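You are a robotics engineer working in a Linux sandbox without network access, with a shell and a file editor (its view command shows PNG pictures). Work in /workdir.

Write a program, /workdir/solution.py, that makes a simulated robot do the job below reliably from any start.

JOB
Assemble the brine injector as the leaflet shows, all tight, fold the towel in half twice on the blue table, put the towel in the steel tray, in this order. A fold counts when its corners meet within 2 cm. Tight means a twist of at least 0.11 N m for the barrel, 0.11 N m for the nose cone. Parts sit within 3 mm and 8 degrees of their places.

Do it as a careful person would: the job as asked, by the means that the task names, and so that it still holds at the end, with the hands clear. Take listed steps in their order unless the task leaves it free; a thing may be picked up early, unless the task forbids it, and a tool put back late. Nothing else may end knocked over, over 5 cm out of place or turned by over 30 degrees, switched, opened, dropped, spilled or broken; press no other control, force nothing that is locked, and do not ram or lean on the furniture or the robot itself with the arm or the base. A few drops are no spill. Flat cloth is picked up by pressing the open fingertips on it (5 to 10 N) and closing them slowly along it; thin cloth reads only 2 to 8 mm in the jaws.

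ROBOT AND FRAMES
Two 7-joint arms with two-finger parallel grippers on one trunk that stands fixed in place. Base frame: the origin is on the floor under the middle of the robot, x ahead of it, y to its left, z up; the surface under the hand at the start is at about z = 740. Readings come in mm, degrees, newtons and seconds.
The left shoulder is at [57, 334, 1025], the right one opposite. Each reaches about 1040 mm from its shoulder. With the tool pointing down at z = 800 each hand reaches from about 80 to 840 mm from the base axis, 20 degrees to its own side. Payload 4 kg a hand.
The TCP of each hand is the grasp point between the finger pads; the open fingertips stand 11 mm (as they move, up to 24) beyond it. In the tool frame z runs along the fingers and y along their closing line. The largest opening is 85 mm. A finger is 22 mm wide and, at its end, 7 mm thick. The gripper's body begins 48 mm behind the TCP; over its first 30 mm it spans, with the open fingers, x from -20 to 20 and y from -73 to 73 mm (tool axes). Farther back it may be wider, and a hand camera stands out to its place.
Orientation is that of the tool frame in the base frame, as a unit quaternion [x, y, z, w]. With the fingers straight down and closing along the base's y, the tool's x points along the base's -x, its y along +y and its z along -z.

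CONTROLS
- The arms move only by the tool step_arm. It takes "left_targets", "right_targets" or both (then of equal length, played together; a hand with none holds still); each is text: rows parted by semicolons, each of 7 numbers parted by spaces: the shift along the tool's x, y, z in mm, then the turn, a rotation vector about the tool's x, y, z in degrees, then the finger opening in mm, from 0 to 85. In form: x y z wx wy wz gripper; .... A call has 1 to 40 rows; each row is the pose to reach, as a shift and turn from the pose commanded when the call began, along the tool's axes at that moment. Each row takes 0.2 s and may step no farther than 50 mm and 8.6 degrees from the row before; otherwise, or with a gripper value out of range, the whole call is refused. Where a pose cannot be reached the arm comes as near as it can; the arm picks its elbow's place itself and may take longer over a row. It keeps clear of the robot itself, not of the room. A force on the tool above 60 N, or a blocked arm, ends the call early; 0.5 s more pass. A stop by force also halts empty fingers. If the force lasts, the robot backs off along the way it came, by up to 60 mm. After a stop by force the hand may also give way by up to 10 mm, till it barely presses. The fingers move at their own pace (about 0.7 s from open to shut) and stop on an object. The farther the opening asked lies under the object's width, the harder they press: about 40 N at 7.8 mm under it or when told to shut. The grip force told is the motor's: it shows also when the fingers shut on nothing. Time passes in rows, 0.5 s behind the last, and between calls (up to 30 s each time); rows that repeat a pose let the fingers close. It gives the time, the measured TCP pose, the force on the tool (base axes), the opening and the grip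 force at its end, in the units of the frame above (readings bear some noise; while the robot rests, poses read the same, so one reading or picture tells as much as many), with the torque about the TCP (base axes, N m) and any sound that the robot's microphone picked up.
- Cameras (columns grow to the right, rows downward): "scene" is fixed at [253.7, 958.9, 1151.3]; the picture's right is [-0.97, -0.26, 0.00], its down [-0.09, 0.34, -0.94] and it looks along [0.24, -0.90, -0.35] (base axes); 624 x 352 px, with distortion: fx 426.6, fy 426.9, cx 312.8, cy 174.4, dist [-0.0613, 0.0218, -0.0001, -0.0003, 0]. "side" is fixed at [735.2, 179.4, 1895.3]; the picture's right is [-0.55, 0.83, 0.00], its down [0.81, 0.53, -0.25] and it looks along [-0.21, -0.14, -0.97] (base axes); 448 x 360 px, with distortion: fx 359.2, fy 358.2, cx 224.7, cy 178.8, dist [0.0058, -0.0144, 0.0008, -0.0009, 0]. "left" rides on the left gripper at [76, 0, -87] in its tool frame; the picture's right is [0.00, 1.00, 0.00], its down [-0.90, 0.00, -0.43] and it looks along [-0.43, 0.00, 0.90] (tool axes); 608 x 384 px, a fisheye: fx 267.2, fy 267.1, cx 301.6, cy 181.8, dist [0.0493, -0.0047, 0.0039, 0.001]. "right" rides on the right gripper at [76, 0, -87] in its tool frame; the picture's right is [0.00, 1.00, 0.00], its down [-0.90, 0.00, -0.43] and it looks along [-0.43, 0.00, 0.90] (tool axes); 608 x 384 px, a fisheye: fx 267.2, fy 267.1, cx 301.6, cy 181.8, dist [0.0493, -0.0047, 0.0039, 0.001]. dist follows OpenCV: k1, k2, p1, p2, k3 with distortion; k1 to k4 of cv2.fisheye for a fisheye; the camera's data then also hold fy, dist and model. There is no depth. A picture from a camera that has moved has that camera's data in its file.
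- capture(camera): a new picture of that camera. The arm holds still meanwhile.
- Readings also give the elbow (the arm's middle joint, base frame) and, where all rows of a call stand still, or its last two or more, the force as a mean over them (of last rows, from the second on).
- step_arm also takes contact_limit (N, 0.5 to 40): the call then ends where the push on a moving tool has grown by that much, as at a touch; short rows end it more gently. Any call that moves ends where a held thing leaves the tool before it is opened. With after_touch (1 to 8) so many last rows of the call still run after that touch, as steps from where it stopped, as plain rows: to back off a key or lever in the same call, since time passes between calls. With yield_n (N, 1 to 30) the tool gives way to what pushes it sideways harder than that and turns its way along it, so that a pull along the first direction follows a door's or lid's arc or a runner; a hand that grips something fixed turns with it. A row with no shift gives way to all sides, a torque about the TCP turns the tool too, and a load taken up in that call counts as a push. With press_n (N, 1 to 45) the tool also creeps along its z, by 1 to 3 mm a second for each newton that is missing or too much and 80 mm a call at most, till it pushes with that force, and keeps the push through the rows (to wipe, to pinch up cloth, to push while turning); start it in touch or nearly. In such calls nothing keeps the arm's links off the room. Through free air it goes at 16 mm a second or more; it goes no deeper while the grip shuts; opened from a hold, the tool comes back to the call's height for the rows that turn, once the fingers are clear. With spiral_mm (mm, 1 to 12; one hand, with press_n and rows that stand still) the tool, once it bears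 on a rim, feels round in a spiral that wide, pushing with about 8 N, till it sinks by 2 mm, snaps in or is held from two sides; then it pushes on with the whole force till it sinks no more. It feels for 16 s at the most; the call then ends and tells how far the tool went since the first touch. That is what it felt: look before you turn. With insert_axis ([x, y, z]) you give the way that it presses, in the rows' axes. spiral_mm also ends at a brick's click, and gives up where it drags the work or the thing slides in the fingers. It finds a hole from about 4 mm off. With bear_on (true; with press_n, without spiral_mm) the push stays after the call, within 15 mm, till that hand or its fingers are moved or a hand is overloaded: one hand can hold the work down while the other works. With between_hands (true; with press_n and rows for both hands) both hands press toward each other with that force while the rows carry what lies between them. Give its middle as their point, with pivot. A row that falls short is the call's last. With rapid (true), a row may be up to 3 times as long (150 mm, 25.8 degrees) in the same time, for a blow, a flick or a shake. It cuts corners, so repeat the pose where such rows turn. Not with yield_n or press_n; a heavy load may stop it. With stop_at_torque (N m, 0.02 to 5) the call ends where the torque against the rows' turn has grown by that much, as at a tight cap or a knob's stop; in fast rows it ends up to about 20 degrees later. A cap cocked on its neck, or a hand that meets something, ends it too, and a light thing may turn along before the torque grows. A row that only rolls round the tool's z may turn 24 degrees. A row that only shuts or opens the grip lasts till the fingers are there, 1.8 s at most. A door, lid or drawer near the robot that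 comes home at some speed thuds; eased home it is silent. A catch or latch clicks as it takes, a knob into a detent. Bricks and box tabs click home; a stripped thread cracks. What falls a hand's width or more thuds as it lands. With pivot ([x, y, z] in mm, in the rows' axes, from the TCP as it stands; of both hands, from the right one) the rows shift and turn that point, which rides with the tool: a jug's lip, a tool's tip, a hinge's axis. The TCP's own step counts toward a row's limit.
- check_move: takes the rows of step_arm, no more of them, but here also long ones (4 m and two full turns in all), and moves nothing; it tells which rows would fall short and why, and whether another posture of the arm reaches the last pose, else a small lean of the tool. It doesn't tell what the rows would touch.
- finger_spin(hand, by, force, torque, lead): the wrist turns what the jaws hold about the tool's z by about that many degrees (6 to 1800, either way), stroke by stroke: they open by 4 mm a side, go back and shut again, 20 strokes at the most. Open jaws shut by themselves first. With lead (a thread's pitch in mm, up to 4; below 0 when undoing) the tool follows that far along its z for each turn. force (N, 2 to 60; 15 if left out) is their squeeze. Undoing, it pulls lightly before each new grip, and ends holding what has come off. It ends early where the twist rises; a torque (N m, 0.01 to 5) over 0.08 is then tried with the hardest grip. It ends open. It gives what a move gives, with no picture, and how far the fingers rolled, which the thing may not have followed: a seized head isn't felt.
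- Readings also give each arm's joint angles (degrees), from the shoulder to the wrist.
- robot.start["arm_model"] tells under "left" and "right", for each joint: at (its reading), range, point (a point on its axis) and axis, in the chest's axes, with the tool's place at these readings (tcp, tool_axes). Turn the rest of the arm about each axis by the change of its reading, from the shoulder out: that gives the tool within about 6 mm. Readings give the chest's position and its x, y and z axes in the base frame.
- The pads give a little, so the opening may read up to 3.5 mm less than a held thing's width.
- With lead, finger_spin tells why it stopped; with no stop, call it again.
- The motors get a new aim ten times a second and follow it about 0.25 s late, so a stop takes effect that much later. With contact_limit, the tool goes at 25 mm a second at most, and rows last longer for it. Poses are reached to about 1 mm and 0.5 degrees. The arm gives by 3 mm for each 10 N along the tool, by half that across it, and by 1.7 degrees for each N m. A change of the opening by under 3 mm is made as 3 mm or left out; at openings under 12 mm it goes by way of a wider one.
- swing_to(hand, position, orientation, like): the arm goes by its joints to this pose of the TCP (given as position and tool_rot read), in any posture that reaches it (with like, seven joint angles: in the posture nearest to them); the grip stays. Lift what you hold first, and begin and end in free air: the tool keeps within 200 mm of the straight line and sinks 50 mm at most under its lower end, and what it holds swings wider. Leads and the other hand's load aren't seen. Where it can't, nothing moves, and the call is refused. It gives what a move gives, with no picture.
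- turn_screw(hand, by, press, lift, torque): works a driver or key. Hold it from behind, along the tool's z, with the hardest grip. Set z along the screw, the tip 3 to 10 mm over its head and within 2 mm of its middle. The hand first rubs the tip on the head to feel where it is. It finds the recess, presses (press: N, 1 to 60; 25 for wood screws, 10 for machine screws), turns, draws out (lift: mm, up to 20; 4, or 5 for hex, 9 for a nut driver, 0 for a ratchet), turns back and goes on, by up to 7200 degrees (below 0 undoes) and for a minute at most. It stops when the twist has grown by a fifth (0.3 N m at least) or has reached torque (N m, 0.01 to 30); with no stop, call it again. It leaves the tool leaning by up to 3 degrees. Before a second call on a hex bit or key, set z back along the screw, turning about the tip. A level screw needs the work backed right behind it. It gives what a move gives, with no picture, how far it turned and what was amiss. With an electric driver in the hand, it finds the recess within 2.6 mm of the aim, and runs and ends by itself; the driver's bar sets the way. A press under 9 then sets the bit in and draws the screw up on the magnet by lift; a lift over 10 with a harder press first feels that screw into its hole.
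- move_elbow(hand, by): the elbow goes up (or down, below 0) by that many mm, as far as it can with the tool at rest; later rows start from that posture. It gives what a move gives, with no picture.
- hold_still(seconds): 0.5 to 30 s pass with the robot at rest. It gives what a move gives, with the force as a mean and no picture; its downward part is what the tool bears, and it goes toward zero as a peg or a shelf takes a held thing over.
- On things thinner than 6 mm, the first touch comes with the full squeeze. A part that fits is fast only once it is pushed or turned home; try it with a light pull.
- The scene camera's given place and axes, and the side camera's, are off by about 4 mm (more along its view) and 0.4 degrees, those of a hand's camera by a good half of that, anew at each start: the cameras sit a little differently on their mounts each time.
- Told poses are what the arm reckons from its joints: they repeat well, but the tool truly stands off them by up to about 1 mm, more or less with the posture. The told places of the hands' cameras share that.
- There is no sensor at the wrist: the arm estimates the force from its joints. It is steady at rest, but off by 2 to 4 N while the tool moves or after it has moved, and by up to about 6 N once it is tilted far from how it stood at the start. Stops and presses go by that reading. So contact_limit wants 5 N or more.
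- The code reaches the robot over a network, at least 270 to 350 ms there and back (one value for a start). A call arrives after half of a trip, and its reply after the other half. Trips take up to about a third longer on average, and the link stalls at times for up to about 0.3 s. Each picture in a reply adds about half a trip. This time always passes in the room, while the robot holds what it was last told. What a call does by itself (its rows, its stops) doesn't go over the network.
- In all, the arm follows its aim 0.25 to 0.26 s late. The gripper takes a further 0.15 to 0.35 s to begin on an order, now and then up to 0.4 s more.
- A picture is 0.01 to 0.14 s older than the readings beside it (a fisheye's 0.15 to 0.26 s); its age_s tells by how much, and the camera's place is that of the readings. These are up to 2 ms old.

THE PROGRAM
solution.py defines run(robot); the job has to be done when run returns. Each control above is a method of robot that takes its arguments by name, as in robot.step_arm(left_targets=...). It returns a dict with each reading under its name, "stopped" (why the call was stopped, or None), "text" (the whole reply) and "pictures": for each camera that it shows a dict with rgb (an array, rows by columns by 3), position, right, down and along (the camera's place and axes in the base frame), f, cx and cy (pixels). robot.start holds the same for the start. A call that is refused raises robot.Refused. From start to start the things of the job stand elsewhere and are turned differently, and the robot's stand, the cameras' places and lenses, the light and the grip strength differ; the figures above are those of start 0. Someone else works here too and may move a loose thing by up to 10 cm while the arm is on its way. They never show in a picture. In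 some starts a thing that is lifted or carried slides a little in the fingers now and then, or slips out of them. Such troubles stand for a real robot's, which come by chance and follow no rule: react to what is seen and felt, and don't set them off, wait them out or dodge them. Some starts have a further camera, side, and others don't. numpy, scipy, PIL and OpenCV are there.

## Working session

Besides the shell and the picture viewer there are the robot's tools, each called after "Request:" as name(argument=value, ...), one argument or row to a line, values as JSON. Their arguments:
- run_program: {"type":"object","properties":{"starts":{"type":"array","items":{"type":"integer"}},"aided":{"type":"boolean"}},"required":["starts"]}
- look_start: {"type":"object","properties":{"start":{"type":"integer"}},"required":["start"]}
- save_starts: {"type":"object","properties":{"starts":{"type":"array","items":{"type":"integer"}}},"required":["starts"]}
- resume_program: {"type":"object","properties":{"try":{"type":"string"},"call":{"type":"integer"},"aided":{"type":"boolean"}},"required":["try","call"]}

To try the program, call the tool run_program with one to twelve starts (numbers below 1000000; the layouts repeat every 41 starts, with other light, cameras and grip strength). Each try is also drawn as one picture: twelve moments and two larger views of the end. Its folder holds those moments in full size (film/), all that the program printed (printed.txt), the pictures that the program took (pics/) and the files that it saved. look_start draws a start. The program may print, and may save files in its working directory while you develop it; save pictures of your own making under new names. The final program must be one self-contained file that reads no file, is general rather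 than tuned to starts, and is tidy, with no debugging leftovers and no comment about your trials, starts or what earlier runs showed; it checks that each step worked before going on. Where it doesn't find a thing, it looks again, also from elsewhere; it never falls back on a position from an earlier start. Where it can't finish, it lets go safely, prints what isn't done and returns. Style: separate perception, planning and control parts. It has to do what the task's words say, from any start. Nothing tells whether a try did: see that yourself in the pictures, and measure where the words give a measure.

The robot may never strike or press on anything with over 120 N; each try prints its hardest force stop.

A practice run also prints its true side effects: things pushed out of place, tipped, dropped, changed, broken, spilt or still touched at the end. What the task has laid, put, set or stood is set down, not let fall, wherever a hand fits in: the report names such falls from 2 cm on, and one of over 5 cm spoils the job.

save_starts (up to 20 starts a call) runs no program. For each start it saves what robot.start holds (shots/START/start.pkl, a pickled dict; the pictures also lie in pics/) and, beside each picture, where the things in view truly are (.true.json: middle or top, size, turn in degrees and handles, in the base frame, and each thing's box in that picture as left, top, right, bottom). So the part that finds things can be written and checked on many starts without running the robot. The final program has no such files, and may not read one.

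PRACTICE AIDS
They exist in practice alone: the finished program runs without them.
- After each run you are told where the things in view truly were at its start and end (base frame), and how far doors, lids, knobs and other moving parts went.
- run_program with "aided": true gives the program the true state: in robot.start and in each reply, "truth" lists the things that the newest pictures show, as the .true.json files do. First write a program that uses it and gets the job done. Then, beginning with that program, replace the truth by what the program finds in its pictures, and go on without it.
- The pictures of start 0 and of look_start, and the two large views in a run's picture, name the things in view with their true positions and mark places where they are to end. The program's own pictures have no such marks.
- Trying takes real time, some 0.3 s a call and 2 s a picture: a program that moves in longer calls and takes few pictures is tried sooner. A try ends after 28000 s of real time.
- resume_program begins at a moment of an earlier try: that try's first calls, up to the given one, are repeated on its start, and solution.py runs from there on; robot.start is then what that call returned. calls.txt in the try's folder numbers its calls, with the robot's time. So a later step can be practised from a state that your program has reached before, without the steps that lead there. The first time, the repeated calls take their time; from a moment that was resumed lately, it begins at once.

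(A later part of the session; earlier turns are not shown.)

```bash
cd /workdir && wc -l src/*.py && cat src/k_assembly.py
```

```text
   102 src/a_geom.py
    85 src/b_kin.py
   100 src/c_shapes.py
   115 src/c_things.py
   157 src/d_view.py
   183 src/e_fit.py
   126 src/f_furniture.py
   253 src/g_parts.py
   220 src/g_towel.py
   288 src/h_plan.py
   310 src/h_plan2.py
   368 src/h_plan3.py
   222 src/i_control.py
   174 src/j_scout.py
   306 src/k_assembly.py
   185 src/l_towel.py
    20 src/m_job.py
  3214 total


# ---------------------------------------------------------------------------
# Control: the injector
# ---------------------------------------------------------------------------

class Assembly:
    """Builds the injector part by part. The left hand works; the right one lends its camera."""

    HOVER = 9.0  # over its mouth, where a held part is looked at
    TORQUE, LEAD = 0.2, 1.5

    def __init__(self, rig, scout):
        self.rig, self.scout, self.things = rig, scout, rig.things
        self.hand, self.helper = rig.arms
        self.loose = list(PARTS)

    def run(self):
        for part in PARTS:
            if level_under(self.things[part.name].middle, self.things) > TABLE_Z + 11:
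                self.persist(part, "aside")
        for part in PARTS:
            self.persist(part, "seat")
            self.loose.remove(part)

    def persist(self, part, aim):
        """Move things till this part has been put on its seat, or aside."""
        for _ in itertools.islice(self.rig.attempts(), 14):
            try:
                step = self.approach(part, aim == "seat")
                self.carry_out(step)
                if (step.part, step.kind) == (part, aim):
                    return
            except Trouble as trouble:
                if any(arm.load for arm in self.rig.arms):
                    raise
                print(f"At the {part.name}: {trouble}")
                if isinstance(trouble, Bump):
                    self.rig.let_go()
        raise Failure(f"the {part.name} could not be fitted")

    def reach(self, arm, stop, opening, ahead):
        """Go to a (pose, joints); the helper gives way where it has to, its camera still turned to the stand."""
        poses, costs = self.rig.aside(self.rig.other(arm), stop[0].p)
        if arm is self.hand:
            places = lattice((-60, -120), (-300, -380, -460), (210, 280), (-75, -90, -105, -120))
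            poses = [Pose(self.things["stand"].pose.p + place[:3], down(place[3], -65)) for place in places] + poses
            costs = np.append(np.abs(places - places[1]).sum(1) / 150, costs + 5)
        self.rig.lead(arm, [stop], opening, (poses, costs), ahead, stay=True)

    def next_step(self, part, final):
        for missing in self.loose:
            if missing.name not in self.things:
                self.scout.hunt(missing, self.hand.pose.p)
        for arm in self.rig.arms:
            step = plan_step(self.rig.planner, arm, part, self.loose, final and arm is self.hand)
            if step:
                return step
        part.caution = 0.0
        self.scout.reconsider(part, self.hand)
        raise Trouble(f"no hand can get at the {part.name}")

    def approach(self, part, final):
        """Plan the next step, and bring the hand in front of what it is to move, as just seen."""
        near_views = {}
        for attempt in range(6):
            step = self.next_step(part, final)
            threaded = threaded_by(step.part, step.pick.part, self.things["stand"]) > 5
            if step.part not in near_views and not threaded:
                near_views[step.part] = self.scout.close_look(step.arm, step.part, step.pick.back)
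            self.reach(step.arm, step.pick.stops[1], step.pick.opening, step.pick.stops)
            if threaded:
                return step
            if not self.scout.confirm(step.part, [near_views[step.part], self.rig.look(step.arm)]):
                del near_views[step.part]
                continue
            planned, step.pick.part = step.pick.part, matched(step.part, step.pick.part, self.things[step.part.name].pose)
            middles = [pose @ step.part.shape.middle for pose in (planned, step.pick.part)]
            if norm(middles[1] - middles[0]) < 3.5 + attempt / 2 and planned.gap(step.pick.part)[1] < 7 + 3 * attempt:
                return step
        raise Trouble(f"the {part.name} does not stay in its place")

    def carry_out(self, step):
        if step.kind == "push":
            return self.push_along(step)
        self.take(step)
        try:
            return self.fit(step.part, step.place) if step.kind == "seat" else self.set_down(step, step.place)
        except Trouble:
            if step.arm.load:
                rest = self.access_now(step.arm, step.pick.hold, rest_station(self.rig.planner, step.arm, step.part))
                self.set_down(step, rest or step.pick)
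            raise

    def push_along(self, step):
        rig, arm, shift = self.rig, step.arm, step.place.part.p - step.pick.part.p
        if rig.creep(arm, step.pick.tool) and norm(arm.pose.p - step.pick.tool.p) > 3:
            rig.line(arm, step.pick.back, step=10)
            raise Trouble(f"the fingers did not get behind the {step.part.name}")
        rig.feel(arm, arm.pose.shifted(shift + 4 * unit(shift)), 2.5, 12)
        self.things[step.part.name] = step.part.at(step.place.part)
        clear = arm.pose.shifted(-3 * unit(shift))
        rig.line(arm, clear, clear.shifted(step.place.lift * Z), step=10)

    def take(self, step):
        rig, arm, pick = self.rig, step.arm, step.pick
        if norm(arm.pose.p - pick.back.p) > 2:
            rig.line(arm, pick.back, rest=0)
        if not rig.creep(arm, pick.tool) or norm(arm.pose.p - pick.tool.p) < 3:
            rig.set_opening(arm, 0)
            if -4 < arm.width - pick.hold.width < 3:
                del self.things[step.part.name]
                step.part.caution = 0.0
                arm.load = step.part.at(pick.hold.tool.inverse())
                rig.line(arm, arm.pose.shifted(pick.lift * Z), step=8, rest=0)
                return
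        self.release(arm, pick)
        step.part.caution = (step.part.caution + 1.5) % 6
        raise Trouble(f"the hand got no hold of the {step.part.name}")

    def release(self, arm, access):
        arm.load = None
        self.rig.set_opening(arm, access.opening, 4)
        self.rig.line(arm, arm.pose @ Pose(-access.hold.backoff * Z), step=10)

    def set_down(self, step, place):
        self.reach(step.arm, place.stops[2], 0, place.stops)
        self.rig.creep(step.arm, place.tool.shifted(-5 * Z), 12)
        self.things[step.part.name] = step.part.at(place.part)
        self.release(step.arm, place)

    @staticmethod
    def access_now(arm, hold, station):
        """The access to a station with the hold that the hand truly has, or None."""
        accesses, _ = plan_transfer([dataclasses.replace(hold, tool=arm.load.pose.inverse())], [station])
        return accesses and accesses[0]

    def watch_places(self, part, place, variety):
        """Poses from which the helper sees a part enter, as square to the working hand's view as can be."""
        held = place.part.shifted((part.depth + self.HOVER) * Z)
        tool = held @ place.hold.tool
        places = lattice((235, 275, 320), range(-165, -14, 15), (-85, -72, -60, -45))
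        poses = [viewpoint(held.p, distance, down(*angles), 15) for distance, *angles in places]
        points = held.p + np.concatenate([5 * Lathe.CIRCLE[::12] + level * Z for level in (-18, -9, 0, 5)])
        screens = [Body(hand_shape(place.hold.width), tool), self.things["stand"], self.things["leaflet"]]
        own = unit((tool @ CAMERA.p - held.p) * [1, 1, 0])
        costs = [8 * unseen(points, pose, screens) + 5 * (unit((pose.p - held.p) * [1, 1, 0]) @ own) ** 2 for pose in poses]
        return poses, costs + places @ vec(1 / 50, 0, 1 / 30) + variety * self.rig.chance.random(len(poses))

    def stand_views(self, part, pose):
        return StandViews([self.rig.look(arm) for arm in self.rig.arms], self.things, part, pose)

    def fit(self, part, place):
        """Put the held part on its seat and make it fast."""
        rig, hand, clicks = self.rig, self.hand, self.rig.clicks
        for attempt in range(2 if part.sheer or part.bore else 4):
            rig.lead(hand, place.stops[2:], 0, self.watch_places(part, place, attempt), place.stops)
            seat = seat_pose(part, self.things["stand"])
            with contextlib.suppress(Slip):
                mouth = self.line_up(part, place)
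                if mouth is None:
                    place = self.access_now(hand, place.hold, seat_station(rig.planner, hand, part))
                    if place is None:
                        raise Trouble(f"the {part.name} has slid too far in the fingers")
                    continue
                seat = mouth.shifted((part.seat - part.entry) * Z)
                if not self.insert(part, mouth):
                    continue
                if part.joint == "push":
                    self.press(clicks)
            break
        else:
            if part.bore and mouth:
                part.ends_known, hand.load = True, part.at(upended(part, hand.load.pose))
            raise Trouble(f"the {part.name} does not go on")
        slipped = hand.load is None
        self.release(hand, place)
        if part.joint == "loose" or (slipped and rig.clicks == clicks):
            self.check(part, seat)
        if part.joint == "screw":
            self.screw(part, seat)
        if part.joint == "push" and rig.clicks == clicks:
            self.press_down(part, seat, clicks)
        if part.joint != "loose":
            self.check(part, seat)

    def bring(self, pose, step, limit=6.0):
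        """Move the held part to a pose; tells whether something was touched on the way."""
        return self.rig.feel(self.hand, pose @ self.hand.load.pose.inverse(), step, limit)

    def held_pose(self):
        return self.hand.pose @ self.hand.load.pose

    def line_up(self, part, place):
        """Bring the held part close over what takes it. Returns the pose in which it enters, or None if it has slid."""
        hand, mouth = self.hand, place.part.shifted(part.depth * Z)
        for _ in range(3):
            if self.bring(mouth.shifted(self.HOVER * Z), 5, 8):
                self.rig.line(hand, hand.pose.shifted(self.HOVER * Z))
            seen = self.stand_views(part, self.held_pose())
            held = seen.held(self.held_pose(), hand.pose)
            hand.load, mouth = part.at(hand.pose.inverse() @ held.pose), Pose(seen.mouth(), mouth.R)
            if max(place.hold.tool.gap(hand.load.pose.inverse())) > 5:
                return None
            if norm((mouth.p - held.pose.p)[:2]) < 2.5 and mouth.gap(held.pose)[1] < 2.5:
                break
        return mouth

    def insert(self, part, mouth):
        """Lower the held part through its mouth on to its seat; tells whether it got there. If not, it is lifted out."""
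        home = mouth.p[2] - part.depth + (9 if part.slide else 4.5)
        legs = [(5.5, 1.5), (2.5, 1.5), (-5, 1), (17 - part.depth, 4), (-part.depth - 10 * (not part.slide), 1.2)]
        while legs and mouth:
            goal, step = mouth.shifted(legs[0][0] * Z), legs[0][1]
            if goal.p[2] > self.held_pose().p[2] - 1 or not self.bring(goal, step, 5.5 + step / 2):
                del legs[0]
            elif self.held_pose().p[2] < home:
                break
            else:
                rim, mouth = mouth, self.feel_for_way(part, mouth)
        if self.held_pose().p[2] < home:
            return True
        self.rig.line(self.hand, self.hand.pose.shifted(((mouth or rim).p[2] + self.HOVER - self.held_pose().p[2]) * Z), step=5)
        return False

    def feel_for_way(self, part, mouth):
        """Get the held part past where it has caught. Returns the mouth as it was felt, or None."""
        rig, hand, caught = self.rig, self.hand, self.held_pose().p[2]
        if not part.probes:
            rig.play({hand: [(hand.aim, 0)] * 2}, press_n=8, spiral_mm=3.5, insert_axis=(-hand.pose.R[2]).tolist())
            return Pose(vec(*self.held_pose().p[:2], mouth.p[2]), mouth.R) if self.held_pose().p[2] < caught - 2 else None
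        for probe in part.probes:
            tried = mouth.shifted(self.things["stand"].pose.R @ vec(*probe, 0))
            tool = tried.shifted((caught - mouth.p[2]) * Z) @ hand.load.pose.inverse()
            rig.line(hand, hand.aim.shifted(2.5 * Z), tool.shifted(2.5 * Z), step=3, rest=0)
            rig.feel(hand, tool.shifted(-7 * Z), 1.2)
            if self.held_pose().p[2] < caught - 3.5:
                return tried
        return None

    def press(self, clicks):
        """Press down ever harder till a click is heard, or the hand sinks without one."""
        start = self.hand.pose.p[2]
        for stroke in (10, 4, 4, 4, 3):
            if self.rig.clicks > clicks or self.hand.pose.p[2] < start - 6:
                return
            self.rig.line(self.hand, self.hand.aim.shifted(-stroke * Z), step=1.2, rest=0, contact_limit=30)

    def press_down(self, part, seat, clicks):
        """Press a part home with the fingertips on it."""
        self.things[part.name] = part.at(seat)
        access = plan_press(self.rig.planner, self.hand, part, seat)
        if access:
            self.reach(self.hand, access.stops[2], access.hold.width, access.stops)
            self.rig.creep(self.hand, access.tool.shifted(-8 * Z), 18)
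            self.press(clicks)
            if access.hold.width:
                self.rig.set_opening(self.hand, access.hold.width + 10)
            self.rig.line(self.hand, access.over, step=8)
            self.rig.line(self.hand, access.over)
        if self.rig.clicks == clicks:
            print(f"The {part.name} did not click")

    def screw(self, part, seat):
        """Take a part that sits on its thread from above, and turn it till it is tight."""
        rig, hand = self.rig, self.hand
        self.things[part.name] = part.at(seat.shifted(2 * Z))
        access, turned = plan_spin(rig.planner, hand, part, self.things[part.name].pose), 0.0
        if access is None:
            raise Failure(f"the hand can't get over the {part.name}")
        rolls = [(access.tool @ Pose(np.zeros(3), turn(Z, roll)), access.joints[0]) for roll in range(0, 360, 45)]
        rig.lead(hand, access.stops[1:2], access.opening, self.watch_places(part, access, 0), rolls, stay=True)
        rig.creep(hand, access.tool)
        for _ in range(7):
            rolled, stopped = self.spin(max(900 - turned, 90), self.TORQUE)
            turned += rolled
            if stopped and turned < 300:
                self.spin(-turned - 120, 0.5)
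                turned = 0.0
            elif rolled < 20 if stopped else turned > 860:
                break
        rig.line(hand, hand.pose.shifted(access.hold.backoff * Z).turned(from_rotvec(access.lean)), step=10)
        if not stopped or not turned:
            if part.either_way_up:
                part.ends_known, self.things[part.name] = True, part.at(upended(part, seat))
            raise Trouble(f"the thread of the {part.name} does not take")

    def spin(self, angle, torque):
        """Turn what lies between the fingers. Returns by how much, and whether the twist rose to this torque."""
        stopped = self.rig.call("finger_spin", hand=self.hand.name, by=angle, force=20, torque=torque, lead=math.copysign(self.LEAD, angle))
        self.hand.opening, self.hand.aim = min(self.hand.width, 85), self.hand.pose
        return float(re.search(r"fingers rolled: -?([\d.]+)", self.rig.reply["text"])[1]), "twist" in str(stopped)

    def check(self, part, seat):
        """See that a part lies on its seat; in doubt, look again from nearer by."""
        self.things[part.name] = part.at(seat)
        for closer in (False, True):
            views = [self.scout.close_look(self.hand, part, self.hand.pose) if closer else self.rig.look(self.hand)]
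            body, support = StandViews(views + [self.rig.look(self.helper)], self.things, part, seat).seated(seat)
            if support > 0.33 and body.pose.p[2] < seat.p[2] + (3 if part.joint == "loose" else 5):
                self.things[part.name] = part.at(body.pose)
                return
        self.things[part.name] = part.at(body.pose)
        if support <= 0.33:
            del self.things[part.name]
        raise Trouble(f"the {part.name} is not on its seat")
```

```bash
cd /workdir && cat src/i_control.py && cat src/a_geom.py && cat tools/sub.py && cat tools/build.sh
```

```text
# ---------------------------------------------------------------------------
# Control: moves and pictures
# ---------------------------------------------------------------------------

class Trouble(Exception):
    """A step did not go as planned; it may be tried again."""


class Blocked(Trouble):
    """A move was not begun, for want of a way."""


class Bump(Trouble):
    """An arm met something on its way."""


class Slip(Trouble):
    """What a hand held has left it."""


class Failure(Exception):
    """The job can't go on."""


class Rig:
    """The robot, with its two arms and what is known of the things round it."""

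    TIME_ALLOWED = 26000.0  # seconds, after which nothing new is begun

    def __init__(self, robot):
        self.robot, self.reply = robot, robot.start
        self.left, self.right = self.arms = Arm(robot.start, "left"), Arm(robot.start, "right")
        self.things = {"table": TABLE}
        self.planner = Planner(self.arms, self.things)
        self.table_colours, self.clicks = {}, 0
        self.chance, self.deadline = np.random.default_rng(0), time.time() + self.TIME_ALLOWED

    def call(self, control, goals=(), **arguments):
        """Use one of the robot's controls. Returns why it was stopped, or None."""
        try:
            self.reply = getattr(self.robot, control)(**arguments)
        except self.robot.Refused as refusal:
            raise Blocked(f"{control} was refused: {refusal}") from None
        self.clicks += bool(re.search("heard:.*(click|snap)", self.reply["text"]))
        for arm in self.arms:
            arm.read(self.reply)
            aim = goals[arm].towards(arm.pose, 0.4) if arm in goals else arm.aim
            arm.aim = arm.pose if self.reply["stopped"] or max(aim.gap(arm.pose)) > 1.2 else aim
        for arm in self.arms:
            if arm.load and (arm.width < 2 or "left the tool" in str(self.reply["stopped"])):
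                arm.load = None
                raise Slip(f"the {arm.name} hand lost what it held")
        return self.reply["stopped"]

    def view(self, arm, picture):
        view = View(picture, self.table_colours.get(arm.name))
        self.table_colours.setdefault(arm.name, view.table_colour)
        view.pose = view.pose @ arm.mount
        view.hiding = [Body(hand_shape(a.width), a.pose) for a in self.arms]
        return view

    def look(self, arm):
        return self.view(arm, self.robot.capture(camera=arm.name)["pictures"][arm.name])

    @contextlib.contextmanager
    def avoiding(self, body):
        """Keep the arms out of some room for a while."""
        self.things["barred"] = body
        try:
            yield
        finally:
            del self.things["barred"]

    def attempts(self):
        """Count the attempts at a step for as long as there is time."""
        return itertools.takewhile(lambda _: time.time() < self.deadline, itertools.count())

    @staticmethod
    def rows(arm, track):
        steps = [(arm.aim.inverse() @ pose, opening) for pose, opening in track]
        return "; ".join(" ".join(f"{value:.2f}" for value in (*step.p, *rotvec(step.R), opening)) for step, opening in steps)

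    def play(self, tracks, **options):
        """Run rows of (pose, opening), given for each arm that moves. Returns why they were stopped, or None."""
        for first in range(0, len(next(iter(tracks.values()))), 40):
            targets, goals = {}, {}
            for arm, track in tracks.items():
                targets[arm.name + "_targets"] = self.rows(arm, track[first:first + 40])
                goals[arm], arm.opening = track[first:first + 40][-1]
            stopped = self.call("step_arm", goals, **targets, **options)
            if stopped:
                return stopped
        return None

    def in_reach(self, tracks):
        targets = {arm.name + "_targets": self.rows(arm, track[::-math.ceil(len(track) / 40)][::-1]) for arm, track in tracks.items()}
        try:
            text = self.robot.check_move(**targets)["text"]
        except self.robot.Refused:
            return False
        return "every row is in reach" in text and "fall short" not in text

    def glide(self, ways, openings):
        """Run each arm through its rows of (pose, joints), if they are in reach; tells whether it was done."""
        tracks = {arm: [(pose, openings.get(arm, arm.opening) if i > len(way) - 4 else arm.opening)
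                        for i, (pose, _) in enumerate(way + way[-1:])] for arm, way in ways.items()}
        if not self.in_reach(tracks):
            return False
        stopped = self.play(tracks)
        if stopped:
            raise Bump(f"an arm was stopped on its way: {stopped}")
        return all(max(arm.pose.gap(way[-1][0])) < 5 for arm, way in ways.items())

    def follow(self, paths, step=35.0, rest=1, **options):
        """Move each arm on straight lines through the poses of its path, all in the same time."""
        paths = {arm: [arm.aim, *path] for arm, path in paths.items()}
        counts = paces(paths.values(), step, 7.5)
        return self.play({arm: [(pose, arm.opening) for pose in through(path, counts) + path[-1:] * rest]
                          for arm, path in paths.items()}, **options)

    def line(self, arm, *path, **options):
        return self.follow({arm: path}, **options)

    def feel(self, arm, goal, step=1.5, limit=6.0):
        """Move slowly towards the goal; tells whether something was touched on the way."""
        return bool(self.line(arm, goal, step=step, rest=0, contact_limit=limit)) or norm(goal.p - arm.pose.p) > 2.5

    def creep(self, arm, goal, slow=8.0):
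        """The same over a longer way, only the last of it slowly."""
        return self.feel(arm, goal.shifted(slow * unit(arm.pose.p - goal.p)), 5, 8) or self.feel(arm, goal)

    def set_opening(self, arm, opening, pace=85.0):
        count = max(1, math.ceil(abs(opening - arm.width) / pace))
        self.play({arm: [(arm.aim, value) for value in np.linspace(min(arm.width, 85), opening, count + 1)[1:]]})

    def travel(self, arm, goal, opening):
        """Go through free air to a (pose, joints), round whatever is known to stand in the way; tells whether it was done."""
        for detour in (0, 0, 1, 2.5):
            stops, before = self.planner.route(arm, *goal, detour), arm.pose
            if stops is None:
                return False
            rows = self.planner.rows_for(arm, stops)
            if rows and self.glide({arm: rows}, {arm: opening}):
                return True
            if arm.pose is before and self.swing(arm, stops):
                if abs(opening - arm.opening) > 2:
                    self.set_opening(arm, opening)
                return True
        return False

    def swing(self, arm, stops):
        """Go by the joints through these stops; tells whether the robot took them all."""
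        for pose, joints in stops:
            try:
                if max(arm.pose.gap(pose)) > 0.3 and self.call(
                        "swing_to", {arm: pose}, hand=arm.name, position=pose.p.tolist(), like=joints.tolist(),
                        orientation=Rotation.from_matrix(pose.R).as_quat().tolist()):
                    raise Bump(f"the {arm.name} arm was stopped on its way: {self.reply['stopped']}")
            except Blocked:
                return False
        return True

    def travel_both(self, goals, openings):
        """Take both arms to their (pose, joints), at once or in an order that leaves each a way; tells whether it was done."""
        rows = self.planner.rows_for_both(goals)
        if rows and self.glide(rows, openings):
            return True

        def leeway(arm):
            return apart(arm.bulk(*zip(goals[arm]), 85), self.other(arm).claimed()[None])[0]

        for first, second in itertools.permutations(sorted(self.arms, key=leeway, reverse=True)):
            with first.imagined(*goals[first]):
                possible = self.planner.route(second, *goals[second])
            if possible and all(self.travel(arm, goals[arm], openings.get(arm, arm.opening)) for arm in (first, second)):
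                return True
        return False

    def other(self, arm):
        return self.right if arm is self.left else self.left

    def choices(self, arm, poses, costs=0.0):
        """The cheapest few of these poses as (pose, joints), wherever the other arm is now."""
        return Planner([arm], self.things).choices(arm, poses, costs)

    def lead(self, arm, goals, opening, places, ahead=(), stay=False):
        """Take an arm to the first of these (pose, joints) that it gets to, and the other to one of its places.

        The places, poses with their costs, keep clear of the stops ahead too. With stay it moves only if it has to."""
        other = self.other(arm)
        for goal in goals:
            with arm.imagined(*goal, ahead):
                free = stay and apart(arm.claimed()[None], other.claimed()[None])[0] > 25
            if free and self.travel(arm, goal, opening):
                return
            with arm.imagined(*goal, ahead):
                spots = self.planner.choices(other, *places, 25)
            if any(self.travel_both({arm: goal, other: spot}, {arm: opening}) for spot in spots):
                return
        raise Blocked(f"the {arm.name} arm has no way to where it is needed")

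    def aside(self, arm, spot):
        """Places for an idle arm, out of the way to a spot and out of its picture."""
        side, yaw = arm.kinematics.outward, bearing(-arm.pose.R[:, 0] + arm.pose.R[:, 2])
        places = lattice((-90, -170, -260), (350, 420, 500), (1060, 1110), range(-90, 91, 30))
        x, y = np.clip(spot[0], 420, 560), side * np.clip(side * spot[1], -330, 200)
        poses = [Pose(vec(x + dx, y + side * dy, z), down(yaw + dyaw)) for dx, dy, z, dyaw in places]
        return poses, np.abs(places - places[3]).sum(1) / 150

    def let_go(self):
        """Lower whatever is still held till it bears on something, open the fingers and raise them."""
        for arm in self.arms:
            with contextlib.suppress(Trouble):
                if arm.opening == 0 and arm.width > 0.9:
                    self.feel(arm, arm.pose.shifted((TABLE_Z + 25 - arm.pose.p[2]) * Z), 4)
                    arm.load = None
                    self.set_opening(arm, min(arm.width + 12, 85), 4)
                if arm.pose.p[2] < TABLE_Z + 280:
                    drawn_back = arm.pose @ Pose(-45 * Z)
                    self.line(arm, drawn_back, drawn_back.shifted(60 * Z), step=5, contact_limit=10)
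import contextlib
import copy
import dataclasses
import functools
import itertools
import math
import re
import time

import cv2
import numpy as np
from scipy import ndimage, spatial
from scipy.spatial.transform import Rotation

# ---------------------------------------------------------------------------
# Geometry (millimetres and degrees throughout)
# ---------------------------------------------------------------------------

X, Y, Z = np.eye(3)


def vec(*values):
    return np.array(values, float)


def unit(v):
    v = np.asarray(v, float)
    return v / max(np.linalg.norm(v), 1e-12)


def norm(v):
    return float(np.linalg.norm(v))


def wrap(angle, period=360.0):
    return (angle + period / 2) % period - period / 2


def heading(angle):
    """The level unit vector at this angle from the base's x."""
    return vec(math.cos(math.radians(angle)), math.sin(math.radians(angle)), 0)


def bearing(v):
    return math.degrees(math.atan2(v[1], v[0]))


def turn(axis, angle):
    return Rotation.from_rotvec(unit(axis) * math.radians(angle)).as_matrix()


def rotvec(R):
    return Rotation.from_matrix(R).as_rotvec(degrees=True)


def from_rotvec(w):
    return Rotation.from_rotvec(np.asarray(w, float), degrees=True).as_matrix()


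def angle_between(a, b):
    return math.degrees(math.acos(np.clip(unit(a) @ unit(b), -1, 1)))


def align(a, b):
    """The least rotation that takes direction a to direction b."""
    axis = np.cross(unit(a), unit(b))
    return np.eye(3) if norm(axis) < 1e-9 else turn(axis, angle_between(a, b))


def down(yaw=0.0, pitch=0.0):
    """Tool orientation: fingers down, the camera looking towards yaw; pitch swings the fingers that way."""
    return turn(Z, yaw) @ turn(Y, -pitch) @ np.diag([-1.0, 1.0, -1.0])


class Pose:
    def __init__(self, p, R=None):
        self.p = np.array(p, float)
        self.R = np.eye(3) if R is None else np.array(R, float)

    def __matmul__(self, other):
        if isinstance(other, Pose):
            return Pose(self.p + self.R @ other.p, self.R @ other.R)
        return np.asarray(other, float) @ self.R.T + self.p

    def inverse(self):
        return Pose(-self.R.T @ self.p, self.R.T)

    def shifted(self, shift):
        return Pose(self.p + shift, self.R)

    def turned(self, R, about=None):
        about = self.p if about is None else about
        return Pose(about + R @ (self.p - about), R @ self.R)

    def towards(self, other, share):
        w = rotvec(self.R.T @ other.R)
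        return Pose(self.p + share * (other.p - self.p), self.R @ from_rotvec(share * w))

    def gap(self, other):
        """Distance and angle to another pose."""
        return norm(other.p - self.p), norm(rotvec(self.R.T @ other.R))

def sub(p,a,b):
    p='/workdir/'+p; s=open(p).read(); assert s.count(a)==1,(p,a,s.count(a)); open(p,'w').write(s.replace(a,b))
#!/bin/sh
cd /workdir
if [ -n "$1" ]; then cat src/*.py exp/dbg.py "$@" > solution.py; else cat src/*.py > solution.py; fi
python -m py_compile solution.py && wc -l solution.py
```

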